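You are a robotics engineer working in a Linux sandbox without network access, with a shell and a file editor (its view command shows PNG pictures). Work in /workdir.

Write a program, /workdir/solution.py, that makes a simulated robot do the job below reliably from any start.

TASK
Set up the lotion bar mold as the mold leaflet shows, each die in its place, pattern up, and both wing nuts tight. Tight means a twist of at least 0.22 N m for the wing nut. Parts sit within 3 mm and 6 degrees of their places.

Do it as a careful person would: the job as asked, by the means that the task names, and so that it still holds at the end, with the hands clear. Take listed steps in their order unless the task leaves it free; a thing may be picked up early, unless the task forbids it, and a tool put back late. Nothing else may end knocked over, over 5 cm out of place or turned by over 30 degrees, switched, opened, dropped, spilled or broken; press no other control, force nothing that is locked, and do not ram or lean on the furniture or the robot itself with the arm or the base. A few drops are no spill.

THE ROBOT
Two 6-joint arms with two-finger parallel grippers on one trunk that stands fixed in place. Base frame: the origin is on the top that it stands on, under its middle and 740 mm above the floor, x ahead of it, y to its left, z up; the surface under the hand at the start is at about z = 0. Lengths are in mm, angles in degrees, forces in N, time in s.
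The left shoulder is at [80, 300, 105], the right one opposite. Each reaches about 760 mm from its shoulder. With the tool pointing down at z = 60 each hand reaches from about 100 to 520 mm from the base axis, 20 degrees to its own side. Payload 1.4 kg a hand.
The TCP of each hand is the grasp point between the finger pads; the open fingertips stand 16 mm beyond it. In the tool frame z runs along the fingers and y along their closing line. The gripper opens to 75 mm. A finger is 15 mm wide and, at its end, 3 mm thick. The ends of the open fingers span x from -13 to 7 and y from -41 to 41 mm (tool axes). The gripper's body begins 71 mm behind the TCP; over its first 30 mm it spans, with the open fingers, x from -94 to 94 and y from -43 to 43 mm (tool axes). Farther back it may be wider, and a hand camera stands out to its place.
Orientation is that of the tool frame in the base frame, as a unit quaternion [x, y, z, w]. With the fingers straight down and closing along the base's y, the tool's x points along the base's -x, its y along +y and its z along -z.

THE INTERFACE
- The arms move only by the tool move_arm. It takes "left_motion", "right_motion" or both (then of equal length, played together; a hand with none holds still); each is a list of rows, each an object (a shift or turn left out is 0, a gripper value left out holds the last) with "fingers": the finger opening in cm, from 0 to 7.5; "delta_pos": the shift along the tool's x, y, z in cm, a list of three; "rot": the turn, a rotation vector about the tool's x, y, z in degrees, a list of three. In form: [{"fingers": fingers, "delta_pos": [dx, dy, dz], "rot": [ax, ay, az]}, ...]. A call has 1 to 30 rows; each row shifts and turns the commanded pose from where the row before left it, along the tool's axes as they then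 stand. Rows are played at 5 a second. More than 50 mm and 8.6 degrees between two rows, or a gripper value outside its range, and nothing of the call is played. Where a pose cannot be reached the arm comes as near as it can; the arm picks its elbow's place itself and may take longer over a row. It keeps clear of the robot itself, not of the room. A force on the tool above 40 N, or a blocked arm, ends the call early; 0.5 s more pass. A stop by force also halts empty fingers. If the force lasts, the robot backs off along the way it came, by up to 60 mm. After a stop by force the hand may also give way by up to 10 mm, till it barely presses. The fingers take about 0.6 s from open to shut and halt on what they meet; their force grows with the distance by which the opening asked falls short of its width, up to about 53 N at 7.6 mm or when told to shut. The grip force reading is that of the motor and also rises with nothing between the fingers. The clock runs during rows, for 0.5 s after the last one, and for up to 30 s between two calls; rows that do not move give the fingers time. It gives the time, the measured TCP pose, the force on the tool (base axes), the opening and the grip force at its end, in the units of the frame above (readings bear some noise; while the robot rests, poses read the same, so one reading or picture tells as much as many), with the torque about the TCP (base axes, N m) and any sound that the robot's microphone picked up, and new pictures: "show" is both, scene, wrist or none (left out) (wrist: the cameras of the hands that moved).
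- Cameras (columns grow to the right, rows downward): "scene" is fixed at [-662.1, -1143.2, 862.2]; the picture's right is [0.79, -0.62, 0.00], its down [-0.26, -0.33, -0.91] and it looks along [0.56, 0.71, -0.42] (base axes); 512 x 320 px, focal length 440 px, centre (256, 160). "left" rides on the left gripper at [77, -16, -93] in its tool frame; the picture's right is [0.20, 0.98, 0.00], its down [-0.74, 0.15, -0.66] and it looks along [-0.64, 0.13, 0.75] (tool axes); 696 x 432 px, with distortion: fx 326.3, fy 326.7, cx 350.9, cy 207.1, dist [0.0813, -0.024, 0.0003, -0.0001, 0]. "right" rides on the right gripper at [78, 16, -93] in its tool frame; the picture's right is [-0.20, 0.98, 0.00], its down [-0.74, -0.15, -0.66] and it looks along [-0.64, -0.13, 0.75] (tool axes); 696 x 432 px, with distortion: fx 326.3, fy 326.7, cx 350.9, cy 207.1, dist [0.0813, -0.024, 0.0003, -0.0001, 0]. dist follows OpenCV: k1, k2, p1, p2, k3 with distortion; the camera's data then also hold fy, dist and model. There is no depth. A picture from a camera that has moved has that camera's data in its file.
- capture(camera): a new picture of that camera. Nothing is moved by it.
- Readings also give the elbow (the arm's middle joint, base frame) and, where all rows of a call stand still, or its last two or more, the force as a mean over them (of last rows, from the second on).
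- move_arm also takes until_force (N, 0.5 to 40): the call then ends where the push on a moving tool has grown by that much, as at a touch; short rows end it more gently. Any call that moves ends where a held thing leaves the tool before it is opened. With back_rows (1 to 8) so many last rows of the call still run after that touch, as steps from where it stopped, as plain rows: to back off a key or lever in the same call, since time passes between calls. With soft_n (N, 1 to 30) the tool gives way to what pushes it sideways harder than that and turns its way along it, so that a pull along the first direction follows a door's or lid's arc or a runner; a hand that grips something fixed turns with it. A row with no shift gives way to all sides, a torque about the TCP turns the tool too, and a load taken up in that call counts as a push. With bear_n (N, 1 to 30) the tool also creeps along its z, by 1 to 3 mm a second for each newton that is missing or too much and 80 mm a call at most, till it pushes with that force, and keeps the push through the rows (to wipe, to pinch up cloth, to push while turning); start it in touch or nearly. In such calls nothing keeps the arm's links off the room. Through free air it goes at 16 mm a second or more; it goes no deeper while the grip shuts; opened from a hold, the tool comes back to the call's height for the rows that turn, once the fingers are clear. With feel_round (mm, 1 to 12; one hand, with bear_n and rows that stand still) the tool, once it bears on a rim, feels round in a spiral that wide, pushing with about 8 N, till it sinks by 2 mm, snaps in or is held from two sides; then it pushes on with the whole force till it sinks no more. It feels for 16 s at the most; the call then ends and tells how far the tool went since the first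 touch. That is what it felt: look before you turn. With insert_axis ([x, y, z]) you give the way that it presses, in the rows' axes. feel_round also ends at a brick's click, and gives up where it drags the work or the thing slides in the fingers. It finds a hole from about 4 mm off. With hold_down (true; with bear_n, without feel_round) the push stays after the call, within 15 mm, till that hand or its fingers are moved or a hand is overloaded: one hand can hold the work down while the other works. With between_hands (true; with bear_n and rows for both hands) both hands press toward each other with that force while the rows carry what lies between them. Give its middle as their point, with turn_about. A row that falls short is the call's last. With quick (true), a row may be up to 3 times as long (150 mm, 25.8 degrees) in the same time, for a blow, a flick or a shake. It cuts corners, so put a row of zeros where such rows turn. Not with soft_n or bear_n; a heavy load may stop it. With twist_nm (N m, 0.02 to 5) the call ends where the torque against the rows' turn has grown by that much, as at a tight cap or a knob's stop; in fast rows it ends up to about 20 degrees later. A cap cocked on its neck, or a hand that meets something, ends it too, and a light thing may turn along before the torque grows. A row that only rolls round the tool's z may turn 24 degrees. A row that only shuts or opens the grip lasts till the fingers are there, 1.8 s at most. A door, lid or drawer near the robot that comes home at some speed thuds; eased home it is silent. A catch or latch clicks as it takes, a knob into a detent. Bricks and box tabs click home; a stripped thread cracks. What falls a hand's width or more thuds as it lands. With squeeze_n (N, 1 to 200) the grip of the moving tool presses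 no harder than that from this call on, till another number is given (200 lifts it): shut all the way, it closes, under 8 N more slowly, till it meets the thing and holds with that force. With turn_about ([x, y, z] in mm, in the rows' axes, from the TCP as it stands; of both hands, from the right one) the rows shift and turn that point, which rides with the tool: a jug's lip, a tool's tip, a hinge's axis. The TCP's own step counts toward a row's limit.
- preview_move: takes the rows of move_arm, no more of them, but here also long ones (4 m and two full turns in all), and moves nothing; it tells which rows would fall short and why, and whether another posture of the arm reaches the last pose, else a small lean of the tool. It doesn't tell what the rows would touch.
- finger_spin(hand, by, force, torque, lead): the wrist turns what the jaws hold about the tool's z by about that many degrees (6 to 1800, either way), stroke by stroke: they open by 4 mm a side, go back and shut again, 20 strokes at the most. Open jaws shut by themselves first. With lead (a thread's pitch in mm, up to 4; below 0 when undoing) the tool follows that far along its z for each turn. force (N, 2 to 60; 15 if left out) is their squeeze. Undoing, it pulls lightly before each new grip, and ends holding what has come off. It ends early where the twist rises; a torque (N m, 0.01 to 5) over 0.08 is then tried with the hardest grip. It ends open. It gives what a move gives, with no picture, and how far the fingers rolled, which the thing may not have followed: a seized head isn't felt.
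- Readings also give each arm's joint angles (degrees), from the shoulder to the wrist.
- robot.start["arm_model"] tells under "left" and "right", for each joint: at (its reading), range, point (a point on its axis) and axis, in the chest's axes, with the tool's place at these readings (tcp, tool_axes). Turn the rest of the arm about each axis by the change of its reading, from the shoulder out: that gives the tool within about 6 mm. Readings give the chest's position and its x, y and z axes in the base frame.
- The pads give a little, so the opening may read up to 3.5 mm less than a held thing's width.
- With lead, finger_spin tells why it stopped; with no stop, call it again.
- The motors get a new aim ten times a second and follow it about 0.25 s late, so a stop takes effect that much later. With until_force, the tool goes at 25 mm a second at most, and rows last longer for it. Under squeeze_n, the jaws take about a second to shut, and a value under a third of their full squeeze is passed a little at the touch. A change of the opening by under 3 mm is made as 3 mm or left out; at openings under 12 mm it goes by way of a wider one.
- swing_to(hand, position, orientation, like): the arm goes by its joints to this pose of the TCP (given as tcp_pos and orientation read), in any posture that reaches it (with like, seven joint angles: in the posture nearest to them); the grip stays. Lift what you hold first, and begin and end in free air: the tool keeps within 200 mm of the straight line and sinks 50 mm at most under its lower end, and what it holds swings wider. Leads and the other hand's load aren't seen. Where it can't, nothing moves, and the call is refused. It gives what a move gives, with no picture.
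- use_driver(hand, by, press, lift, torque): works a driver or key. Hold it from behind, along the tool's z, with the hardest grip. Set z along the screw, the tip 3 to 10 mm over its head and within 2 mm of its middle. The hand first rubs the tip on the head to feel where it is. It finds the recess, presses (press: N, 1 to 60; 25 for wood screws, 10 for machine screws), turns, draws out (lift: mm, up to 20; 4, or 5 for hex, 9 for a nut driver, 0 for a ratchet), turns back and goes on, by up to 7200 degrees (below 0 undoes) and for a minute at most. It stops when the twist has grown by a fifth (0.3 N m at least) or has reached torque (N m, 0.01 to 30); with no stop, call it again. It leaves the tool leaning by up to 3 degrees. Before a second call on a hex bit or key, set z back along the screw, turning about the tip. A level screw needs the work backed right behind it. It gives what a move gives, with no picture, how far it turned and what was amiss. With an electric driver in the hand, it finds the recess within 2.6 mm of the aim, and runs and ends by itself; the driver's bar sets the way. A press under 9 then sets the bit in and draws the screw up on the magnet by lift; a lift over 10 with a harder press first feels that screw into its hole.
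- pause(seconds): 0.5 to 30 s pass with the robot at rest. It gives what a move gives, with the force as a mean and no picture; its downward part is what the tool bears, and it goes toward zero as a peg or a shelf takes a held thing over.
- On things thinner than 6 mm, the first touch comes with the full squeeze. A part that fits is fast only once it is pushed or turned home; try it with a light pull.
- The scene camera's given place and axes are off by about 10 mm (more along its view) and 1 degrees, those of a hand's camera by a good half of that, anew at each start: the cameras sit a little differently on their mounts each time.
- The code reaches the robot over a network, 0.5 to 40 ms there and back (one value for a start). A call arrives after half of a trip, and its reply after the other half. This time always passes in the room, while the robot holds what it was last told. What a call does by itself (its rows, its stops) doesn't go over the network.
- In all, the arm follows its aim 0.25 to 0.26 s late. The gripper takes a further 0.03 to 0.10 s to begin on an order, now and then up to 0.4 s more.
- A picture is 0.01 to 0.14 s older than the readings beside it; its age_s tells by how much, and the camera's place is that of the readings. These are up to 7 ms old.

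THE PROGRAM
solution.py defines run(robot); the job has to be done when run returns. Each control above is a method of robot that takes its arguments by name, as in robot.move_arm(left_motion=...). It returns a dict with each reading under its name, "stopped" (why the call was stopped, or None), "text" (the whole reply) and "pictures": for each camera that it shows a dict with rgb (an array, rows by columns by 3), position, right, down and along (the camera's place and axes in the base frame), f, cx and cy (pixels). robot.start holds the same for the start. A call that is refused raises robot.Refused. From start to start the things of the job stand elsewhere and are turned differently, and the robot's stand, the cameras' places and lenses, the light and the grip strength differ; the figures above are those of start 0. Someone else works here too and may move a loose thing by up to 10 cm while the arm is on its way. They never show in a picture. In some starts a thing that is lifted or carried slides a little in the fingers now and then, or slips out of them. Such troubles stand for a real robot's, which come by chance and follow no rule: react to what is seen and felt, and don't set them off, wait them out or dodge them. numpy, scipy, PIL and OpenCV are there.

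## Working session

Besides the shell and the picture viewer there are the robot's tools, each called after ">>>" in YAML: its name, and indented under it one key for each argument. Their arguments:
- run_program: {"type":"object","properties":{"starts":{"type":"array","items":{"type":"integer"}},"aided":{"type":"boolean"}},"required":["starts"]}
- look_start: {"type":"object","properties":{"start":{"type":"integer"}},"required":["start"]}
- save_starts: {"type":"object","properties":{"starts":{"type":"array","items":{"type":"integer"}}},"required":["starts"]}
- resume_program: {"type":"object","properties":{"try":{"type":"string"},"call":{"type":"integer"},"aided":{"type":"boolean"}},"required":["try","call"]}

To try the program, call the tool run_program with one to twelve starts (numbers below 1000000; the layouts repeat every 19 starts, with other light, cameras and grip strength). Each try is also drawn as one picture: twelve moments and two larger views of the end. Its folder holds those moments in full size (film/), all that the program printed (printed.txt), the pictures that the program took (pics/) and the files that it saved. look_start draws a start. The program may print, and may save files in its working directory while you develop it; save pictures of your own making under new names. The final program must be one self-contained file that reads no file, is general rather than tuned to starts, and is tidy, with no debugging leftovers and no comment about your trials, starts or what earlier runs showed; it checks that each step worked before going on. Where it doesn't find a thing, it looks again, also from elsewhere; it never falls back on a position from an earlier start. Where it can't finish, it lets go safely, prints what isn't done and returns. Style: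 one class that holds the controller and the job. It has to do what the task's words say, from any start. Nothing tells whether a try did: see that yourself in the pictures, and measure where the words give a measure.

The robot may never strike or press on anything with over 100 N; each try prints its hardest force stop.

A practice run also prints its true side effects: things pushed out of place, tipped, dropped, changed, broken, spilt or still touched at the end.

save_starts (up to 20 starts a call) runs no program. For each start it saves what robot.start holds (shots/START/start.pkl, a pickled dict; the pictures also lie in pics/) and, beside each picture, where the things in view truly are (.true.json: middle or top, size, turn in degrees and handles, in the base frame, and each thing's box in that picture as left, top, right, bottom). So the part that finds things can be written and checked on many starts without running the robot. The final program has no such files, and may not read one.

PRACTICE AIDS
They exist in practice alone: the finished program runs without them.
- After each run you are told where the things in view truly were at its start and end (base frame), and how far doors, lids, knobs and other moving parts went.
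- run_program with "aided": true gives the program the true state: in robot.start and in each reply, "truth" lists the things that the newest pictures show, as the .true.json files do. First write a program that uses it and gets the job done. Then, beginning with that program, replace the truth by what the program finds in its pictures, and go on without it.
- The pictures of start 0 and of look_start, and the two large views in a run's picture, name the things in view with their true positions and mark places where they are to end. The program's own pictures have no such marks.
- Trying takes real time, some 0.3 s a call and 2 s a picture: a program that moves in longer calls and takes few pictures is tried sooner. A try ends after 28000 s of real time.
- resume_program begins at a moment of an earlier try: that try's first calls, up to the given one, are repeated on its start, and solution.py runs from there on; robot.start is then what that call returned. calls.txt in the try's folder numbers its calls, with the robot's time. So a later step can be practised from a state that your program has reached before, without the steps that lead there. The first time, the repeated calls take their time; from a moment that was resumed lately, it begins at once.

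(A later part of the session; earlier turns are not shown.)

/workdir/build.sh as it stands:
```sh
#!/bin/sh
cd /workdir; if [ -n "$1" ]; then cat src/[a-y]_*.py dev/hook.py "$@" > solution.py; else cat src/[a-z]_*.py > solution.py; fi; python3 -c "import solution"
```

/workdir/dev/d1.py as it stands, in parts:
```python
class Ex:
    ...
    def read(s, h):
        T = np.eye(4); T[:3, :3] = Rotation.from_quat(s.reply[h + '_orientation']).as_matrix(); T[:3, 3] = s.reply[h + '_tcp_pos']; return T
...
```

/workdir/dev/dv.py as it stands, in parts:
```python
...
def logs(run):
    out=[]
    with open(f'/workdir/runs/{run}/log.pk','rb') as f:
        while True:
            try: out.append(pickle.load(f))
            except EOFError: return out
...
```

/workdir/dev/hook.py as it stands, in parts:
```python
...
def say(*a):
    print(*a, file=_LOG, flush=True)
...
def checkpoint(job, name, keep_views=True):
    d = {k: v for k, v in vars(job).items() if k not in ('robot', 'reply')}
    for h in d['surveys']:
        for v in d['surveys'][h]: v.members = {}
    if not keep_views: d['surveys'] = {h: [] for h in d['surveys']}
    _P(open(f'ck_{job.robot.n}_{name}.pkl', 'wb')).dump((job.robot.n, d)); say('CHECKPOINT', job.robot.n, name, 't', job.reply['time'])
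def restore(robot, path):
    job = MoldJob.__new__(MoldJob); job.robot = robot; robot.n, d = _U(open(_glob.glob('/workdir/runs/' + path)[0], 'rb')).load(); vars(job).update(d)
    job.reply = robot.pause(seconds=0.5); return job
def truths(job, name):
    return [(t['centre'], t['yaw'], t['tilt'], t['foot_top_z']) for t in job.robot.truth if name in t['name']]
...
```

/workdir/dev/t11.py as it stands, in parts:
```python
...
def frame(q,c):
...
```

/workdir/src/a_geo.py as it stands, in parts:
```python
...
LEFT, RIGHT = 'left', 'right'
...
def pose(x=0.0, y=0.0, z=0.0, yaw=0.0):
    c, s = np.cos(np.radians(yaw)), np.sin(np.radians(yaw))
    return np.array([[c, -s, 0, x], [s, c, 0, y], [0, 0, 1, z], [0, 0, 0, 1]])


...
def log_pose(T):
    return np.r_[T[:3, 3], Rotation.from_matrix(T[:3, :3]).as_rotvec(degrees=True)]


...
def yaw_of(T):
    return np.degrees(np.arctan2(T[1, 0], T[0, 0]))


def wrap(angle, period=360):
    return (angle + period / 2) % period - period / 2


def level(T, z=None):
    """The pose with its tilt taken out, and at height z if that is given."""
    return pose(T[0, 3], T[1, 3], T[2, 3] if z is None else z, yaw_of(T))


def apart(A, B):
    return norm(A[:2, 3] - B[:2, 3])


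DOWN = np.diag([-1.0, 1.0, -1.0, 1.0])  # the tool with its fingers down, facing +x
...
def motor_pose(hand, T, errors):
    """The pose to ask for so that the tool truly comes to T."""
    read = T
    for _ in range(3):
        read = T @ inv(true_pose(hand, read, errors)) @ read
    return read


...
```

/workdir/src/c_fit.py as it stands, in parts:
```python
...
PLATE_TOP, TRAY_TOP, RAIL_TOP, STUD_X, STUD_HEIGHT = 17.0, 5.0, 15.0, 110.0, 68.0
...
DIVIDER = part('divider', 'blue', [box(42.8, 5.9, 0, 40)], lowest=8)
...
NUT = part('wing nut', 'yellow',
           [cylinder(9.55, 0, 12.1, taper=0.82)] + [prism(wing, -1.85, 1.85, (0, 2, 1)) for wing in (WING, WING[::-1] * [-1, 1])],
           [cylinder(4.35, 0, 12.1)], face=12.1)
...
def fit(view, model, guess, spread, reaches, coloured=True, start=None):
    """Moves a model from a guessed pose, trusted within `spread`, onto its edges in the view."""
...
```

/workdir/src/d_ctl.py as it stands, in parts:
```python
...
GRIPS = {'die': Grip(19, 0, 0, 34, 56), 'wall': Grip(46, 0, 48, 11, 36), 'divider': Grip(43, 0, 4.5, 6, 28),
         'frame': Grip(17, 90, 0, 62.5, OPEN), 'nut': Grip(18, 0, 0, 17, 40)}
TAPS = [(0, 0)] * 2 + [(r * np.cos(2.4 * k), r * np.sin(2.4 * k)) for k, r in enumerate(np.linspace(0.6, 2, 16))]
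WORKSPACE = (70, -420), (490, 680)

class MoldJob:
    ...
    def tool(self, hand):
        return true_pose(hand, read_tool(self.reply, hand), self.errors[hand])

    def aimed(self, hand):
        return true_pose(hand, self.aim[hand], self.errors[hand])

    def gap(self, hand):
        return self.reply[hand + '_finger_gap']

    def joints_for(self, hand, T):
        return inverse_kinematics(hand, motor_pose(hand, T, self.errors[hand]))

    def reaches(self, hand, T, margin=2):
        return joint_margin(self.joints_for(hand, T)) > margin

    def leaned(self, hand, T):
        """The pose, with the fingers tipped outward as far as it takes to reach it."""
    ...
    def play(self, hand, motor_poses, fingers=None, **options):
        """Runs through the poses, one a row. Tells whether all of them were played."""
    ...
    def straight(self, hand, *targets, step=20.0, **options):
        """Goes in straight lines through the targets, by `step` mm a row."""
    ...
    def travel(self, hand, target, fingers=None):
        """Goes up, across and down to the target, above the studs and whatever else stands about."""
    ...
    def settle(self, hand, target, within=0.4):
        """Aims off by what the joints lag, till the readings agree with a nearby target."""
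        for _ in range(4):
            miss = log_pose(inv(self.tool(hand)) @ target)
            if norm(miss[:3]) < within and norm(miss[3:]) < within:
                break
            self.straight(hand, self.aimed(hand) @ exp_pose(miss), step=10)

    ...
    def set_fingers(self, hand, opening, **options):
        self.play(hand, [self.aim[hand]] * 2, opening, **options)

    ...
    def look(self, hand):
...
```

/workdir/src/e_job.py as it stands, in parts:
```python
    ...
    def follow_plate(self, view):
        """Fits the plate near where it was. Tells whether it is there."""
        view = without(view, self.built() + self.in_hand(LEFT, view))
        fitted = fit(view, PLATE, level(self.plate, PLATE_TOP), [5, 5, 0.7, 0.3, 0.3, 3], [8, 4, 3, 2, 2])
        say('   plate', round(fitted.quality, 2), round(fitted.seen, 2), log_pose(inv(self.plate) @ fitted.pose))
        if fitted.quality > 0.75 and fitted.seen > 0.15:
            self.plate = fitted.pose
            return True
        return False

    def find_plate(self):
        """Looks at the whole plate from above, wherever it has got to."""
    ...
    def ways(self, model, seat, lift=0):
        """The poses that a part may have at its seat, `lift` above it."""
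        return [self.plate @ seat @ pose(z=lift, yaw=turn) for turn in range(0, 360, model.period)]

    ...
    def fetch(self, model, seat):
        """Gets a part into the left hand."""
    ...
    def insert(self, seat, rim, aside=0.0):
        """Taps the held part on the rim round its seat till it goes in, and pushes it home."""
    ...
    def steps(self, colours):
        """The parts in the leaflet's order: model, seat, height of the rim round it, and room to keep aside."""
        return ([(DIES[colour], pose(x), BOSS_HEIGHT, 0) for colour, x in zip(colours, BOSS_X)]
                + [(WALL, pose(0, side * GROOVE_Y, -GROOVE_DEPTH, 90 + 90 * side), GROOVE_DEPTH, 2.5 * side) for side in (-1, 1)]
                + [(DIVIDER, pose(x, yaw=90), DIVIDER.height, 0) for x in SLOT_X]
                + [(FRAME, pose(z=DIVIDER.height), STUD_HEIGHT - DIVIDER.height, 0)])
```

```bash
cd /workdir; cut -c1-400 runs/026_start20/dev.txt
```

```text
nut 0.85 [111.81   0.11  52.53] [-1.8  -1.46  3.94 -0.57  0.   -8.86] [([355.0, 291.0, 80.0], 103.0, 0, [69.0, 90.0])]
gripped 595 [111.54   0.74  72.64] -131.9 F [1.5, -0.4, 1.2] M 0.03 gap 16.8 
turned 596 [111.02  -0.09  71.6 ] 48.4 F [3.9, -0.7, 5.5] M 0.08 gap 16.8 
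nut 0.7410714285714286 [111.37  -0.15  52.34] [ 0.14  0.58 -0.31  0.12  0.09 -0.9 ] [([355.0, 291.0, 79.0], -76.0, 0, [69.0, 90.0])]
gripped 602 [110.67   0.36  72.31] -131.1 F [-0.7, 0.2, -0.1] M 0.01 gap 16.8 
turned 603 [110.42  -0.74  71.71] 49.3 F [3.4, -0.1, -0.2] M 0.08 gap 16.8 
nut 0.7129629629629629 [111.02  -0.39  51.7 ] [-0.26  0.09  0.4  -0.19 -0.09 -0.89] [([355.0, 291.0, 79.0], 104.0, 0, [68.0, 89.0])]
gripped 608 [110.85   0.07  71.22] -130.4 F [-2.4, -1.0, 0.1] M 0.0 gap 16.8 
turned 609 [111.4    0.53  70.31] 50.2 F [0.5, -1.2, 1.1] M 0.08 gap 16.8 
nut 0.7678571428571429 [111.55  -0.7   51.35] [ 0.73  0.22 -0.53  0.05  0.01 -0.98] [([355.0, 291.0, 78.0], -75.0, 0, [68.0, 89.0])]
gripped 614 [110.44  -0.11  70.9 ] -129.4 F [1.9, 1.2, 2.5] M -0.02 gap 16.8 
turned 615 [110.53  -0.43  70.32] 51.0 F [-0.9, 1.7, -0.3] M -0.01 gap 16.8 
nut 0.7053571428571429 [111.11  -0.52  50.56] [-0.36  0.55  0.65  0.15 -0.05 -0.33] [([355.0, 291.0, 77.0], 106.0, 0, [67.0, 88.0])]
gripped 621 [110.9    0.07  70.38] -129.0 F [-0.9, -0.4, -0.7] M 0.01 gap 16.8 
turned 622 [110.95  -0.16  69.41] 51.0 F [5.0, -0.3, 4.5] M 0.07 gap 16.8 
nut 0.6756756756756757 [110.5   -0.67  49.37] [ 0.86  0.17 -0.55  0.24 -0.12 -0.08] [([355.0, 291.0, 77.0], -74.0, 0, [66.0, 87.0])]
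gripped 627 [109.92  -0.76  69.37] -129.1 F [3.3, 0.6, 1.5] M -0.05 gap 16.8 
CHECKPOINT 627 near5 t 793.0
step 628 [110.42  -0.31  69.26] -138.6 F [-4.4, -0.2, 0.4] M 0.08 gap 16.8 
step 629 [110.24  -0.39  69.22] -148.5 F [-3.8, -0.1, -0.1] M 0.07 gap 16.8 
step 630 [110.02  -0.57  69.15] -158.3 F [-1.6, -0.8, 0.6] M 0.08 gap 16.8 
step 631 [110.17  -0.43  69.27] -168.3 F [2.2, -0.5, 1.3] M 0.06 gap 16.8 
step 632 [109.67  -0.09  69.15] -178.2 F [0.7, 1.5, 1.2] M 0.11 gap 16.8 
step 633 [109.83   0.15  69.14] 171.7 F [0.2, -0.2, 1.1] M 0.1 gap 16.8 
step 634 [110.07   0.02  69.03] 161.6 F [-2.9, -0.4, 0.6] M 0.07 gap 16.8 
step 635 [109.95  -0.19  68.98] 151.3 F [-4.7, 0.0, -1.0] M 0.07 gap 16.8 
step 636 [110.28   0.39  69.12] 141.6 F [-2.2, 0.3, 0.4] M 0.04 gap 16.8 
step 637 [110.25   0.18  69.07] 131.3 F [-4.5, 1.3, 0.8] M 0.04 gap 16.8 
step 638 [110.51   0.3   69.2 ] 121.5 F [3.9, 1.8, 0.4] M 0.05 gap 16.8 
step 639 [110.35   0.21  68.82] 111.4 F [3.5, 1.9, 1.4] M 0.08 gap 16.8 
step 640 [110.35   0.26  68.64] 101.5 F [-4.4, 1.6, -0.6] M 0.08 gap 16.8 
step 641 [110.63   0.16  68.76] 91.5 F [0.6, 0.5, -0.2] M 0.08 gap 16.8 
step 642 [110.74   0.35  68.57] 81.8 F [1.3, 0.1, 3.1] M 0.06 gap 16.8 
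step 643 [110.66   0.21  68.68] 71.6 F [1.7, 0.9, 1.0] M 0.05 gap 16.8 
step 644 [110.79   0.03  68.7 ] 61.6 F [6.1, 1.2, 2.3] M 0.06 gap 16.8 
step 645 [110.84  -0.13  68.61] 51.4 F [4.5, -0.8, 1.0] M 0.08 gap 16.8 
nut 0.6306306306306306 [111.54  -0.35  48.51] [-0.28 -1.03 -0.13 -0.04  0.1  -3.75] [([356.0, 291.0, 76.0], 109.0, 0, [66.0, 87.0])]
gripped 650 [111.31   0.12  68.36] -125.2 F [-0.1, 0.3, -0.3] M 0.01 gap 16.8 
CHECKPOINT 650 near6 t 815.3
step 651 [111.37   0.18  68.25] -135.0 F [-3.5, 0.0, -0.4] M 0.08 gap 16.8 
step 652 [110.47  -0.13  68.39] -144.5 F [1.3, -0.2, 0.4] M 0.09 gap 16.8 
step 653 [110.39  -0.19  68.34] -154.3 F [-1.1, 0.0, -0.2] M 0.1 gap 16.8 
step 654 [110.68  -0.06  68.27] -164.3 F [-4.5, -1.1, 0.2] M 0.05 gap 16.8 
step 655 [110.39  -0.15  68.57] -174.4 F [-0.7, -0.2, -0.1] M 0.09 gap 16.8 
step 656 [110.45  -0.09  68.56] 175.4 F [-5.3, -0.9, 1.0] M 0.07 gap 16.8 
step 657 [110.57  -0.03  68.53] 165.3 F [0.6, -0.2, -0.2] M 0.06 gap 16.8 
step 658 [110.6   -0.09  68.38] 155.5 F [-0.6, 0.3, 0.6] M 0.11 gap 16.8 
step 659 [110.86  -0.04  68.45] 145.2 F [4.2, 0.5, 2.1] M 0.06 gap 16.8 
step 660 [110.86  -0.09  68.39] 135.5 F [3.7, 0.1, 0.5] M 0.09 gap 16.8 
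step 661 [111.    -0.08  68.22] 125.0 F [-2.3, 1.2, -0.1] M 0.06 gap 16.8 
step 662 [111.39   0.26  68.14] 115.7 F [2.3, -1.2, 4.0] M 0.06 gap 16.8 
step 663 [110.62   0.1   67.87] 105.4 F [-4.8, 0.4, 0.2] M 0.07 gap 16.8 
step 664 [111.05  -0.    68.09] 95.7 F [1.8, 0.5, -0.4] M 0.09 gap 16.8 
step 665 [110.96   0.01  68.  ] 85.4 F [4.3, -0.9, 2.3] M 0.07 gap 16.8 
step 666 [110.68  -0.17  67.91] 75.4 F [3.6, -0.5, 2.6] M 0.05 gap 16.8 
step 667 [110.72  -0.19  67.83] 65.3 F [2.8, 0.7, 0.8] M 0.09 gap 16.8 
step 668 [110.7   -0.56  67.74] 55.1 F [2.7, 2.0, 1.1] M 0.06 gap 16.8 
nut 0.7207207207207207 [111.29  -1.1   48.73] [ 1.1   0.89 -1.06  0.07  0.05 -1.26] [([356.0, 291.0, 76.0], -70.0, 0, [65.0, 86.0])]
gripped 674 [110.63  -0.54  67.57] -123.9 F [-0.9, -0.8, -0.1] M -0.01 gap 16.8 
CHECKPOINT 674 near7 t 837.9
step 675 [110.63  -0.27  67.54] -133.3 F [-2.4, -1.6, -0.4] M 0.09 gap 16.8 
step 676 [110.29  -0.3   67.63] -143.5 F [-4.3, -0.2, 0.6] M 0.07 gap 16.8 
step 677 [110.28  -0.43  67.68] -153.5 F [-4.5, -1.2, -0.4] M 0.11 gap 16.8 
step 678 [110.19  -0.3   67.69] -163.1 F [-2.5, -0.5, 0.4] M 0.1 gap 16.8 
step 679 [110.08  -0.14  67.69] -173.1 F [-3.7, -0.2, -0.1] M 0.1 gap 16.8 
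step 680 [109.99  -0.04  67.68] 176.6 F [-2.2, -0.3, 0.2] M 0.11 gap 16.8 
step 681 [110.11   0.02  67.66] 166.8 F [-3.2, 0.0, -0.8] M 0.1 gap 16.8 
step 682 [110.17   0.11  67.71] 156.7 F [-2.3, 0.5, 0.3] M 0.12 gap 16.8 
step 683 [110.21   0.13  67.77] 146.8 F [-3.7, 0.1, 0.0] M 0.11 gap 16.8 
step 684 [110.38   0.22  67.7 ] 136.8 F [4.4, -0.5, 1.4] M 0.1 gap 16.8 
step 685 [110.3    0.34  67.63] 126.9 F [4.3, -1.1, 0.8] M 0.11 gap 16.8 
step 686 [110.27   0.46  67.35] 116.7 F [-3.2, 0.5, 0.9] M 0.09 gap 16.8 
step 687 [110.45   0.52  67.57] 106.6 F [2.7, -0.8, 1.8] M 0.08 gap 16.8 
step 688 [110.65   0.6   67.49] 96.8 F [3.7, 0.7, 2.7] M 0.04 gap 16.8 
step 689 [110.93   0.27  67.31] 86.8 F [2.7, -1.5, 2.1] M 0.1 gap 16.8 
step 690 [110.96   0.18  67.12] 76.9 F [0.3, 0.6, -0.6] M 0.09 gap 16.8 
step 691 [110.98   0.01  67.04] 66.6 F [4.2, 1.6, 1.9] M 0.11 gap 16.8 
step 692 [110.98   0.15  67.25] 56.6 F [5.0, -1.1, 1.9] M 0.13 gap 16.8 
nut 0.7962962962962963 [110.83  -1.14  48.52] [ 0.98  0.21 -1.35  0.26 -0.07 -2.79] [([356.0, 291.0, 75.0], 113.0, 0, [64.0, 85.0])]
gripped 698 [110.68  -0.76  68.22] -121.4 F [-0.1, 0.2, -0.1] M -0.01 gap 16.8 
CHECKPOINT 698 near8 t 860.8
step 699 [111.05  -0.35  68.22] -130.8 F [0.2, 0.2, 0.5] M 0.12 gap 16.8 
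step 700 [111.08  -0.24  68.19] -140.6 F [-1.7, -1.3, 0.8] M 0.09 gap 16.8 
step 701 [109.84  -0.71  67.93] -150.6 F [-2.6, -0.5, -0.4] M 0.12 gap 16.8 
step 702 [110.45  -0.21  67.97] -160.0 F [-3.9, -1.7, -0.9] M 0.1 gap 16.8 
step 703 [110.1   -0.2   67.98] -170.2 F [-2.3, 0.0, 1.4] M 0.15 gap 16.8 
step 704 [109.99  -0.43  68.29] -179.9 F [3.6, 0.0, 2.2] M 0.23 gap 16.7 
step 705 [110.53  -0.19  68.17] 169.3 F [-4.4, -0.6, 0.0] M 0.12 gap 16.2 
step 706 [110.56  -1.71  68.34] 162.2 F [-4.2, 2.0, 0.2] M 0.61 gap 15.8 
[([357.0, 290.0, 75.0], 59.0, 0, [64.0, 85.0])] [{'name': 'wing nut', 'centre': [300.0, -70.0, 16.0], 'size': [41.0, 18.0, 21.0], 'yaw': -85.0, 'tilt': 0, 'foot_top_z': [5.0, 26.0]}, {'name': 'wing nut', 'centre': [357.0, 290.0, 75.0], 'size': [41.0, 18.0, 21.0], 'yaw': 59.0, 'tilt': 0, 'foot_top_z': [64.0, 85.0]}]
```

```bash
cd /workdir; ls runs/026_start20/film runs/026_start20/pics | tail -30; cat > dev/n5.py <<'E'
from rp import *
L=logs('026_start20')
last=None
for d in L:
    if 'truth' in d and d['truth']:
        t=[(x['name'][:5],x['centre'],x['yaw'],x['tilt'],x['foot_top_z']) for x in d['truth'] if ('frame' in x['name'] or 'nut' in x['name'] and x['centre'][2]>40)]
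        if t!=last: print(d['n'],d['call'],t)
        last=t
print([ (d['n'],d['text']) for d in L if d['n'] in (704,706)])
E
python3 dev/n5.py
```

```text
04_773s.png
05_773s.png
06_814s.png
07_814s.png
08_858s.png
09_858s.png
10_869s.png
11_869s.png

runs/026_start20/pics:
646_left.json
646_left.png
653_left.json
653_left.png
660_left.json
660_left.png
667_left.json
667_left.png
673_left.json
673_left.png
680_left.json
680_left.png
703_left.json
703_left.png
727_left.json
727_left.png
752_left.json
752_left.png
765_left.json
765_left.png
0 start [('clamp', [292.0, 200.0, 61.0], -125.0, 0, [57.0, 65.0]), ('wing ', [355.0, 291.0, 80.0], 103.0, 0, [69.0, 90.0])]
596 move_arm [('clamp', [292.0, 200.0, 61.0], -125.0, 0, [57.0, 65.0]), ('wing ', [355.0, 291.0, 79.0], -76.0, 0, [69.0, 90.0])]
603 move_arm [('clamp', [292.0, 200.0, 61.0], -125.0, 0, [57.0, 65.0]), ('wing ', [355.0, 291.0, 79.0], 104.0, 0, [68.0, 89.0])]
609 move_arm [('clamp', [292.0, 200.0, 61.0], -125.0, 0, [57.0, 65.0]), ('wing ', [355.0, 291.0, 78.0], -75.0, 0, [68.0, 89.0])]
615 move_arm [('clamp', [292.0, 200.0, 61.0], -125.0, 0, [57.0, 65.0]), ('wing ', [355.0, 291.0, 77.0], 106.0, 0, [67.0, 88.0])]
622 move_arm [('clamp', [292.0, 200.0, 61.0], -125.0, 0, [57.0, 65.0]), ('wing ', [355.0, 291.0, 77.0], -74.0, 0, [66.0, 87.0])]
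628 move_arm [('clamp', [292.0, 200.0, 61.0], -125.0, 0, [57.0, 65.0]), ('wing ', [355.0, 291.0, 77.0], -83.0, 0, [66.0, 87.0])]
629 move_arm [('clamp', [292.0, 200.0, 61.0], -125.0, 0, [57.0, 65.0]), ('wing ', [355.0, 291.0, 77.0], -93.0, 0, [66.0, 87.0])]
630 move_arm [('clamp', [292.0, 200.0, 61.0], -125.0, 0, [57.0, 65.0]), ('wing ', [355.0, 291.0, 77.0], -103.0, 0, [66.0, 87.0])]
631 move_arm [('clamp', [292.0, 200.0, 61.0], -125.0, 0, [57.0, 65.0]), ('wing ', [355.0, 291.0, 77.0], -113.0, 0, [66.0, 87.0])]
632 move_arm [('clamp', [292.0, 200.0, 61.0], -125.0, 0, [57.0, 65.0]), ('wing ', [355.0, 291.0, 77.0], -122.0, 0, [66.0, 87.0])]
633 move_arm [('clamp', [292.0, 200.0, 61.0], -125.0, 0, [57.0, 65.0]), ('wing ', [355.0, 291.0, 77.0], -132.0, 0, [66.0, 87.0])]
634 move_arm [('clamp', [292.0, 200.0, 61.0], -125.0, 0, [57.0, 65.0]), ('wing ', [355.0, 291.0, 77.0], -142.0, 0, [66.0, 87.0])]
635 move_arm [('clamp', [292.0, 200.0, 61.0], -125.0, 0, [57.0, 65.0]), ('wing ', [355.0, 291.0, 77.0], -152.0, 0, [66.0, 87.0])]
636 move_arm [('clamp', [292.0, 200.0, 61.0], -125.0, 0, [57.0, 65.0]), ('wing ', [355.0, 291.0, 76.0], -162.0, 0, [66.0, 87.0])]
637 move_arm [('clamp', [292.0, 200.0, 61.0], -125.0, 0, [57.0, 65.0]), ('wing ', [355.0, 291.0, 76.0], -172.0, 0, [66.0, 87.0])]
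638 move_arm [('clamp', [292.0, 200.0, 61.0], -125.0, 0, [57.0, 65.0]), ('wing ', [355.0, 291.0, 76.0], 178.0, 0, [66.0, 87.0])]
639 move_arm [('clamp', [292.0, 200.0, 61.0], -125.0, 0, [57.0, 65.0]), ('wing ', [355.0, 291.0, 76.0], 168.0, 0, [66.0, 87.0])]
640 move_arm [('clamp', [292.0, 200.0, 61.0], -125.0, 0, [57.0, 65.0]), ('wing ', [355.0, 291.0, 76.0], 158.0, 0, [66.0, 87.0])]
641 move_arm [('clamp', [292.0, 200.0, 61.0], -125.0, 0, [57.0, 65.0]), ('wing ', [356.0, 291.0, 76.0], 148.0, 0, [66.0, 87.0])]
642 move_arm [('clamp', [292.0, 200.0, 61.0], -125.0, 0, [57.0, 65.0]), ('wing ', [356.0, 291.0, 76.0], 139.0, 0, [66.0, 87.0])]
643 move_arm [('clamp', [292.0, 200.0, 61.0], -125.0, 0, [57.0, 65.0]), ('wing ', [356.0, 291.0, 76.0], 129.0, 0, [66.0, 87.0])]
644 move_arm [('clamp', [292.0, 200.0, 61.0], -125.0, 0, [57.0, 65.0]), ('wing ', [355.0, 291.0, 76.0], 119.0, 0, [66.0, 87.0])]
645 move_arm [('clamp', [292.0, 200.0, 61.0], -125.0, 0, [57.0, 65.0]), ('wing ', [356.0, 291.0, 76.0], 109.0, 0, [66.0, 87.0])]
651 move_arm [('clamp', [292.0, 200.0, 61.0], -125.0, 0, [57.0, 65.0]), ('wing ', [356.0, 291.0, 76.0], 99.0, 0, [66.0, 87.0])]
652 move_arm [('clamp', [292.0, 200.0, 61.0], -125.0, 0, [57.0, 65.0]), ('wing ', [356.0, 291.0, 76.0], 90.0, 0, [66.0, 87.0])]
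653 move_arm [('clamp', [292.0, 200.0, 61.0], -125.0, 0, [57.0, 65.0]), ('wing ', [356.0, 291.0, 76.0], 80.0, 0, [66.0, 87.0])]
654 move_arm [('clamp', [292.0, 200.0, 61.0], -125.0, 0, [57.0, 65.0]), ('wing ', [356.0, 291.0, 76.0], 70.0, 0, [66.0, 87.0])]
655 move_arm [('clamp', [292.0, 200.0, 61.0], -125.0, 0, [57.0, 65.0]), ('wing ', [356.0, 291.0, 76.0], 60.0, 0, [65.0, 86.0])]
656 move_arm [('clamp', [292.0, 200.0, 61.0], -125.0, 0, [57.0, 65.0]), ('wing ', [356.0, 291.0, 76.0], 50.0, 0, [65.0, 86.0])]
657 move_arm [('clamp', [292.0, 200.0, 61.0], -125.0, 0, [57.0, 65.0]), ('wing ', [356.0, 291.0, 76.0], 40.0, 0, [65.0, 86.0])]
658 move_arm [('clamp', [292.0, 200.0, 61.0], -125.0, 0, [57.0, 65.0]), ('wing ', [356.0, 291.0, 76.0], 30.0, 0, [65.0, 86.0])]
659 move_arm [('clamp', [292.0, 200.0, 61.0], -125.0, 0, [57.0, 65.0]), ('wing ', [356.0, 291.0, 76.0], 20.0, 0, [65.0, 86.0])]
660 move_arm [('clamp', [292.0, 200.0, 61.0], -125.0, 0, [57.0, 65.0]), ('wing ', [356.0, 291.0, 76.0], 10.0, 0, [65.0, 86.0])]
661 move_arm [('clamp', [292.0, 200.0, 61.0], -125.0, 0, [57.0, 65.0]), ('wing ', [356.0, 291.0, 76.0], 0.0, 0, [65.0, 86.0])]
662 move_arm [('clamp', [292.0, 200.0, 61.0], -125.0, 0, [57.0, 65.0]), ('wing ', [356.0, 291.0, 76.0], -10.0, 0, [65.0, 86.0])]
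663 move_arm [('clamp', [292.0, 200.0, 61.0], -125.0, 0, [57.0, 65.0]), ('wing ', [356.0, 291.0, 76.0], -20.0, 0, [65.0, 86.0])]
664 move_arm [('clamp', [292.0, 200.0, 61.0], -125.0, 0, [57.0, 65.0]), ('wing ', [356.0, 291.0, 76.0], -29.0, 0, [65.0, 86.0])]
665 move_arm [('clamp', [292.0, 200.0, 61.0], -125.0, 0, [57.0, 65.0]), ('wing ', [356.0, 291.0, 76.0], -40.0, 0, [65.0, 86.0])]
666 move_arm [('clamp', [292.0, 200.0, 61.0], -125.0, 0, [57.0, 65.0]), ('wing ', [356.0, 291.0, 76.0], -49.0, 0, [65.0, 86.0])]
667 move_arm [('clamp', [292.0, 200.0, 61.0], -125.0, 0, [57.0, 65.0]), ('wing ', [356.0, 291.0, 76.0], -60.0, 0, [65.0, 86.0])]
668 move_arm [('clamp', [292.0, 200.0, 61.0], -125.0, 0, [57.0, 65.0]), ('wing ', [356.0, 291.0, 76.0], -70.0, 0, [65.0, 86.0])]
675 move_arm [('clamp', [292.0, 200.0, 61.0], -125.0, 0, [57.0, 65.0]), ('wing ', [356.0, 291.0, 76.0], -79.0, 0, [65.0, 86.0])]
676 move_arm [('clamp', [292.0, 200.0, 61.0], -125.0, 0, [57.0, 65.0]), ('wing ', [356.0, 291.0, 75.0], -89.0, 0, [65.0, 86.0])]
677 move_arm [('clamp', [292.0, 200.0, 61.0], -125.0, 0, [57.0, 66.0]), ('wing ', [356.0, 291.0, 75.0], -99.0, 0, [65.0, 86.0])]
678 move_arm [('clamp', [292.0, 200.0, 62.0], -125.0, 1, [57.0, 67.0]), ('wing ', [356.0, 291.0, 75.0], -108.0, 0, [65.0, 86.0])]
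679 move_arm [('clamp', [292.0, 200.0, 62.0], -125.0, 1, [57.0, 68.0]), ('wing ', [356.0, 291.0, 75.0], -119.0, 0, [65.0, 86.0])]
680 move_arm [('clamp', [292.0, 200.0, 63.0], -125.0, 1, [56.0, 69.0]), ('wing ', [356.0, 291.0, 75.0], -128.0, 0, [65.0, 86.0])]
681 move_arm [('clamp', [292.0, 200.0, 63.0], -125.0, 1, [56.0, 69.0]), ('wing ', [356.0, 291.0, 75.0], -138.0, 0, [65.0, 86.0])]
682 move_arm [('clamp', [292.0, 200.0, 63.0], -125.0, 1, [56.0, 70.0]), ('wing ', [356.0, 291.0, 75.0], -148.0, 0, [65.0, 86.0])]
683 move_arm [('clamp', [292.0, 201.0, 64.0], -125.0, 2, [56.0, 71.0]), ('wing ', [356.0, 291.0, 75.0], -158.0, 0, [65.0, 86.0])]
684 move_arm [('clamp', [292.0, 201.0, 64.0], -125.0, 2, [56.0, 72.0]), ('wing ', [356.0, 291.0, 75.0], -168.0, 0, [65.0, 86.0])]
685 move_arm [('clamp', [292.0, 201.0, 64.0], -125.0, 2, [56.0, 73.0]), ('wing ', [356.0, 291.0, 75.0], -177.0, 0, [65.0, 86.0])]
686 move_arm [('clamp', [292.0, 201.0, 65.0], -125.0, 2, [56.0, 74.0]), ('wing ', [356.0, 291.0, 75.0], 173.0, 0, [65.0, 86.0])]
687 move_arm [('clamp', [292.0, 201.0, 65.0], -125.0, 2, [56.0, 74.0]), ('wing ', [356.0, 291.0, 75.0], 163.0, 0, [65.0, 86.0])]
688 move_arm [('clamp', [292.0, 201.0, 66.0], -125.0, 3, [55.0, 76.0]), ('wing ', [356.0, 291.0, 75.0], 153.0, 0, [65.0, 86.0])]
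689 move_arm [('clamp', [292.0, 201.0, 66.0], -125.0, 3, [55.0, 77.0]), ('wing ', [356.0, 291.0, 75.0], 143.0, 0, [65.0, 86.0])]
690 move_arm [('clamp', [292.0, 201.0, 66.0], -125.0, 3, [55.0, 77.0]), ('wing ', [356.0, 291.0, 75.0], 133.0, 0, [64.0, 86.0])]
691 move_arm [('clamp', [292.0, 201.0, 66.0], -125.0, 3, [55.0, 78.0]), ('wing ', [356.0, 291.0, 75.0], 123.0, 0, [64.0, 85.0])]
692 move_arm [('clamp', [292.0, 201.0, 67.0], -125.0, 4, [55.0, 79.0]), ('wing ', [356.0, 291.0, 75.0], 113.0, 0, [64.0, 85.0])]
698 move_arm [('clamp', [293.0, 201.0, 67.0], -125.0, 4, [55.0, 79.0]), ('wing ', [356.0, 291.0, 75.0], 113.0, 0, [64.0, 85.0])]
699 move_arm [('clamp', [292.0, 201.0, 68.0], -125.0, 4, [55.0, 80.0]), ('wing ', [356.0, 291.0, 75.0], 104.0, 0, [64.0, 85.0])]
700 move_arm [('clamp', [292.0, 201.0, 68.0], -125.0, 4, [55.0, 82.0]), ('wing ', [356.0, 291.0, 75.0], 94.0, 0, [64.0, 85.0])]
701 move_arm [('clamp', [292.0, 201.0, 68.0], -125.0, 4, [54.0, 82.0]), ('wing ', [356.0, 291.0, 75.0], 85.0, 0, [64.0, 85.0])]
702 move_arm [('clamp', [293.0, 201.0, 68.0], -125.0, 4, [54.0, 82.0]), ('wing ', [356.0, 291.0, 75.0], 75.0, 0, [64.0, 85.0])]
703 move_arm [('clamp', [293.0, 201.0, 69.0], -125.0, 5, [54.0, 84.0]), ('wing ', [356.0, 291.0, 75.0], 65.0, 0, [64.0, 85.0])]
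704 move_arm [('clamp', [293.0, 201.0, 69.0], -125.0, 5, [54.0, 85.0]), ('wing ', [356.0, 291.0, 75.0], 59.0, 0, [64.0, 85.0])]
705 move_arm [('clamp', [293.0, 201.0, 69.0], -125.0, 5, [54.0, 84.0]), ('wing ', [356.0, 291.0, 75.0], 59.0, 0, [64.0, 85.0])]
706 move_arm [('clamp', [293.0, 201.0, 69.0], -125.0, 5, [54.0, 85.0]), ('wing ', [357.0, 291.0, 75.0], 58.0, 0, [64.0, 85.0])]
707 move_arm [('clamp', [294.0, 201.0, 69.0], -125.0, 5, [54.0, 84.0]), ('wing ', [357.0, 290.0, 75.0], 59.0, 0, [64.0, 85.0])]
[(704, "time: 866.3\nleft_tcp_pos: [357.5, 290.9, 83.6]\nleft_orientation: [-0.483, 0.876, 0.001, 0.003]\nleft_contact_force: [3.6, 0.0, 2.2]\nleft_ft_torque: [0.08, 0.18, 0.23]\nleft_finger_gap: 16.7\nleft_grip_force: 50.9\nleft_joint angles: [-4.9, 11.3, 0.0, 101.4, 66.9, 90.3, 52.8]\nleft_elbow: [132.0, 305.9, 363.9]\nright_tcp_pos: [296.0, -302.5, 145.8]\nright_orientation: [-0.006, 0.999, 0.003, 0.047]\nright_contact_force: [0.1, -0.7, 0.0]\nright_ft_torque: [-0.01, 0.01, -0.01]\nright_finger_gap: 39.8\nright_grip_force: 0.0\nright_joint angles: [-0.6, -3.1, 0.0, 102.2, 75.5, 89.6, -1.3]\nright_elbow: [66.0, -300.0, 368.8]\nleft joints allow a turn about the tool's z of: [180.0, -60.0]\nchest position: [0.1, 0.1, 105.1]\nchest axes: [[1.0, 0.0, 0.0], [0.0, 1.0, 0.0], [0.0, 0.0, 1.0]]"), (706, "time: 868.1\nleft_tcp_pos: [358.5, 290.0, 83.7]\nleft_orientation: [-0.34, 0.94, 0.004, 0.005]\nleft_contact_force: [-4.2, 2.0, 0.2]\nleft_ft_torque: [-0.53, 0.03, 0.61]\nleft_finger_gap: 15.8\nleft_grip_force: 50.8\nleft_joint angles: [-2.8, 13.4, 0.0, 98.9, 67.3, 90.6, 37.0]\nleft_elbow: [140.8, 304.0, 361.9]\nright_tcp_pos: [296.0, -302.5, 145.8]\nright_orientation: [-0.006, 0.999, 0.003, 0.047]\nright_contact_force: [0.1, -0.3, 0.0]\nright_ft_torque: [0.06, 0.0, 0.02]\nright_finger_gap: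 39.8\nright_grip_force: 0.0\nright_joint angles: [-0.6, -3.1, 0.0, 102.2, 75.5, 89.6, -1.3]\nright_elbow: [66.0, -300.0, 368.8]\nleft joints allow a turn about the tool's z of: [160.0, -80.0]\nchest position: [0.1, 0.1, 105.1]\nchest axes: [[1.0, 0.0, 0.0], [0.0, 1.0, 0.0], [0.0, 0.0, 1.0]]")]
```

View /workdir/runs/026_start20/film.png

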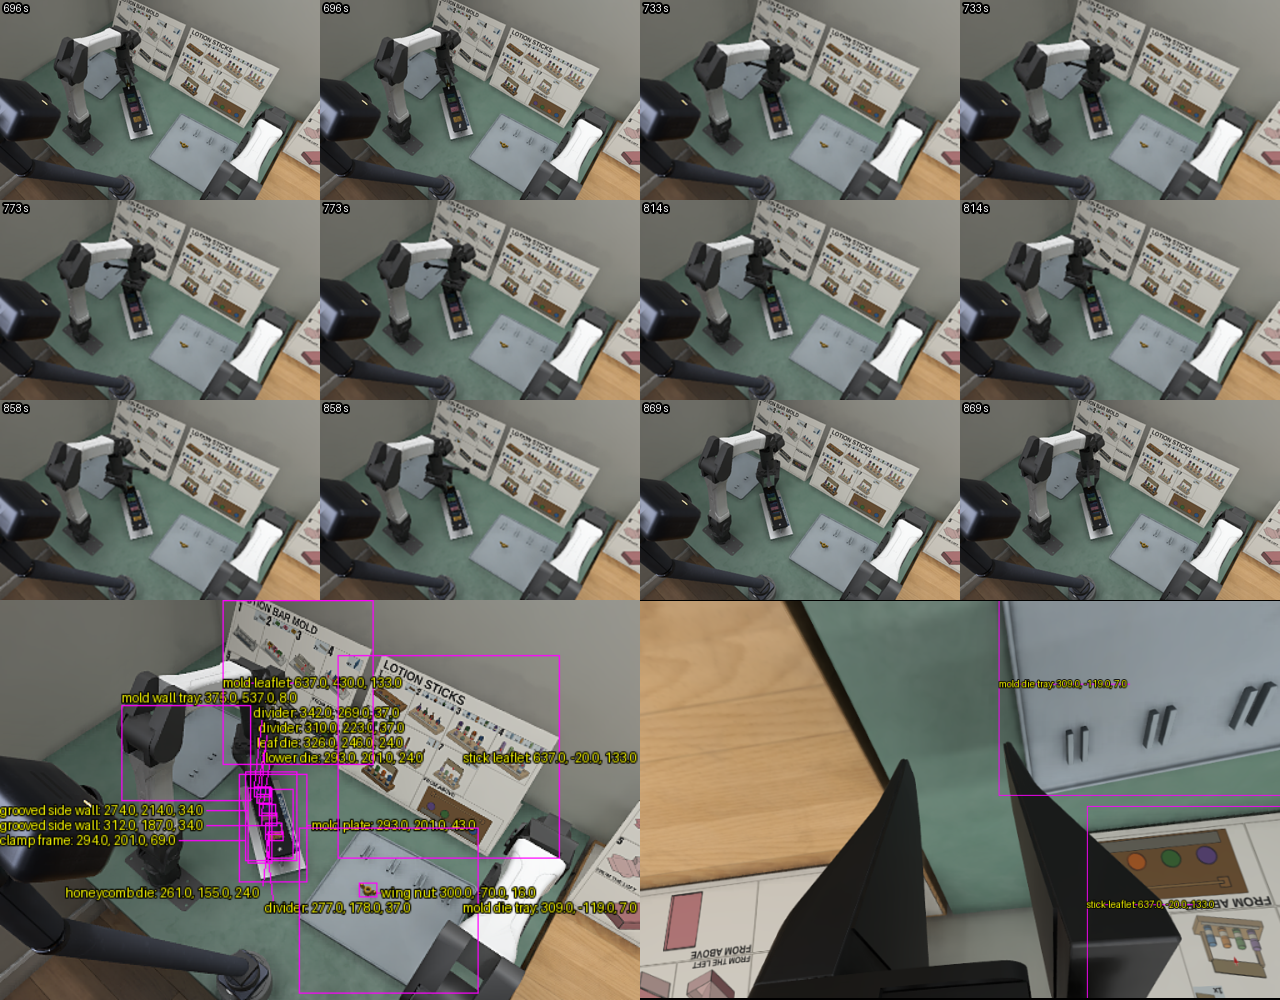

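```bash
cd /workdir; cat > src/f_nut.py <<'E'

    # ------------------------------------------------------------ the wing nuts

    def roll(self, angle, step, lead=0.0, **options):
        """Turns the left tool about its own z by `step` degrees a row, advancing by `lead` for each turn."""
        start = self.aimed(LEFT)
        path = [start @ pose(z=lead * part / 360, yaw=part) for part in np.linspace(0, angle, int(abs(angle) / step) + 2)[1:]]
        return self.play(LEFT, [motor_pose(LEFT, T, self.errors[LEFT]) for T in path], **options)

    def stroke(self, T):
        """How far the left wrist can screw in from this pose, up to half a turn."""
        return next((angle - 10 for angle in range(0, 181, 10) if not self.reaches(LEFT, T @ pose(yaw=angle), 4)), 180)

    def twist(self):
        return self.reply['left_ft_torque'][2]

    def take_nut(self, index):
        """Shuts the fingers on a nut on its stud, with the wrist wound back. Gives its height over the frame."""
        for attempt in range(4):
            if attempt > 1:
                self.find_plate()
            guess = max(self.ways(NUT, self.placed[index][1]), key=lambda T: self.stroke(T @ HUB_GRIP @ pose(yaw=-5)))
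            here, target = self.aimed(LEFT), level(guess) @ HUB_GRIP
            far = apart(here, target) > 8 or here[2, 3] > target[2, 3] + 15
            if far:
                self.travel(LEFT, self.leaned(LEFT, pose(z=25) @ target), CLEAR_OF_WINGS)
            else:
                back = self.joints_for(LEFT, here)[5] - self.joints_for(LEFT, target)[5]
                self.roll(back + wrap(yaw_of(here) - yaw_of(target) - back), 20, quick=True)
            view = self.look(LEFT)
            before = self.plate
            self.follow_plate(view)
            guess = level(self.plate @ inv(before) @ guess)
            fitted = max((fit(view, NUT, guess @ pose(yaw=turn), [3, 3, 2, 0.7, 0.7, 15], [16, 12, 8, 4, 3, 2, 2])
                          for turn in (0, 25, -25)), key=lambda result: result.quality)
            say('  nut', round(fitted.quality, 2), (inv(self.plate) @ fitted.pose)[:3, 3], log_pose(inv(guess) @ fitted.pose)[[2, 5]], [t for t in truths(self, 'nut') if t[0][2] > 40])
            if fitted.quality < 0.55:
                continue
            seat = inv(self.plate) @ fitted.pose
            self.placed[index] = NUT, pose(*self.placed[index][1][:2, 3], seat[2, 3], yaw_of(seat))
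            target = level(fitted.pose) @ HUB_GRIP
            if far:
                self.straight(LEFT, target, step=8)
            self.settle(LEFT, target, 0.8)
            self.set_fingers(LEFT, 0)
            if abs(self.gap(LEFT) - GRIPS['nut'].width) < 3:
                return seat[2, 3] - FRAME_TOP
            self.set_fingers(LEFT, CLEAR_OF_WINGS)
        raise RuntimeError('a wing nut cannot be gripped on its stud')

    def turn_nut(self, index, angle, step, **options):
        """Screws the gripped nut in, or out for an angle below 0. Tells whether it went all the way."""
        before = yaw_of(self.tool(LEFT))
        done = self.roll(angle, step, THREAD_PITCH, **options)
        self.placed[index] = NUT, self.placed[index][1] @ pose(yaw=yaw_of(self.tool(LEFT)) - before)
        say('  turned', angle, round(wrap(before - yaw_of(self.tool(LEFT))), 1), self.reply['left_ft_torque'], self.reply['left_contact_force'], self.gap(LEFT), self.reply['stopped'] or '', self.reply.get('sound', ''))
        return done

    def run_down(self, index):
        """Spins a nut down to just above the frame, which one nut alone would tip up."""
        for _ in range(20):
            height = self.take_nut(index)
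            free = height > 1.7 and self.turn_nut(index, min(self.stroke(self.aimed(LEFT)), (height - 1.2) * 360 / THREAD_PITCH),
                                                 20, quick=True, twist_nm=0.25)
            self.set_fingers(LEFT, CLEAR_OF_WINGS)
            if height < 1.7:
                return
        raise RuntimeError('a wing nut does not run down its thread')
E
python3 - <<'E'
s=open('/workdir/src/d_ctl.py').read()
s=s.replace("WORKSPACE = (70","FRAME_TOP, THREAD_TOP, THREAD_PITCH = 48.0, 55.5, 1.25  # above its thread a stud is plain\nHUB_GRIP, CLEAR_OF_WINGS = pose(z=19.5) @ DOWN, 52.0\nWORKSPACE = (70")
open('/workdir/src/d_ctl.py','w').write(s)
s=open('/workdir/src/e_job.py').read()
s=s.replace("fitted.seen > 0.15","fitted.seen > 0.06")
s=s.replace("STUD_HEIGHT - DIVIDER.height, 0)])","STUD_HEIGHT - DIVIDER.height, 0)]\n                + [(NUT, pose(x, 0, THREAD_TOP, 90), STUD_HEIGHT - THREAD_TOP, 0) for x in (-STUD_X, STUD_X)])")
open('/workdir/src/e_job.py','w').write(s)
E
cat > dev/x2.py <<'E'
@guarded
def run(robot):
    job = restore(robot, '022_start20/ck_501_in9.pkl'); h = LEFT
    for model, seat, rim, aside in job.steps(['yellow', 'pink', 'green'])[10:]:
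        job.fetch(model, seat)
        if not job.insert(seat, rim, aside): say('NOT IN'); return
        job.set_fingers(h, 52)
        job.run_down(len(job.placed) - 1)
        checkpoint(job, 'down', False)
    for index in (11,):
        for k in range(4):
            job.take_nut(index); room = job.stroke(job.aimed(h)); hit = False
            while room > 0 and not hit:
                hit = not job.turn_nut(index, min(room, 59), 2, twist_nm=0.15); room -= 59
                say(truths(job, 'frame'), [t for t in truths(job, 'nut') if t[0][2] > 40])
            if hit: break
            job.set_fingers(h, 52)
        checkpoint(job, 'hit', False)
        for k in range(3):
            job.turn_nut(index, 29, 1, twist_nm=0.2); say(truths(job, 'frame'), [t for t in truths(job, 'nut') if t[0][2] > 40])
            if job.twist() > 0.4: break
E
./build.sh dev/x2.py
```

```text
(no output)
```

>>> resume_program:
  try: "022_start20"
  call: 501
  aided: true

```text
start 20: the program ran to its end; ended at 1053 s after 311 calls; force stops 0; side effects: mold nut0 is still touched; picture: runs/027_start20/film.png
truly, at the start (base frame, mm): mold plate middle [293.0, 201.0, 43.0], turned 55.0 degrees; honeycomb die middle [230.0, -126.0, 12.0], turned -85.0 degrees; flower die middle [238.0, -213.0, 12.0], turned -85.0 degrees; leaf die middle [222.0, -38.0, 12.0], turned -85.0 degrees; grooved side wall middle [290.0, 531.0, 28.0], turned -86.0 degrees; grooved side wall middle [360.0, 536.0, 28.0], turned -86.0 degrees; divider middle [380.0, -13.0, 25.0], turned -85.0 degrees; divider middle [386.0, -78.0, 25.0], turned -85.0 degrees; divider middle [392.0, -144.0, 25.0], turned -85.0 degrees; divider middle [398.0, -210.0, 25.0], turned -85.0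 degrees; clamp frame middle [450.0, 543.0, 19.0], turned -86.0 degrees; wing nut middle [300.0, -69.0, 16.0], turned -85.0 degrees; wing nut middle [309.0, -169.0, 16.0], turned -85.0 degrees; mold die tray middle [309.0, -118.0, 7.0], turned -85.0 degrees; mold leaflet middle [637.0, 430.0, 133.0], turned -90.0 degrees; mold wall tray middle [375.0, 537.0, 8.0], turned -86.0 degrees
truly, at the end (base frame, mm): mold plate middle [293.0, 201.0, 43.0], turned 55.0 degrees; honeycomb die middle [261.0, 155.0, 24.0], turned -125.0 degrees; flower die middle [293.0, 200.0, 24.0], turned 55.0 degrees; leaf die middle [325.0, 246.0, 24.0], turned 55.0 degrees; grooved side wall middle [313.0, 187.0, 34.0], turned 55.0 degrees; grooved side wall middle [274.0, 214.0, 34.0], turned -125.0 degrees; divider middle [309.0, 223.0, 37.0], turned 55.0 degrees; divider middle [277.0, 178.0, 37.0], turned 55.0 degrees; divider middle [342.0, 269.0, 37.0], turned 55.0 degrees; clamp frame middle [293.0, 200.0, 61.0], turned -125.0 degrees; wing nut middle [356.0, 291.0, 76.0], turned -75.0 degrees; wing nut middle [230.0, 110.0, 75.0], turned -149.0 degrees; mold die tray middle [309.0, -119.0, 7.0], turned -85.0 degrees; mold wall tray middle [375.0, 537.0, 8.0], turned -86.0 degrees; mold leaflet middle [637.0, 430.0, 133.0], turned -90.0 degrees; stick leaflet middle [637.0, -20.0, 133.0], turned -90.0 degrees
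```

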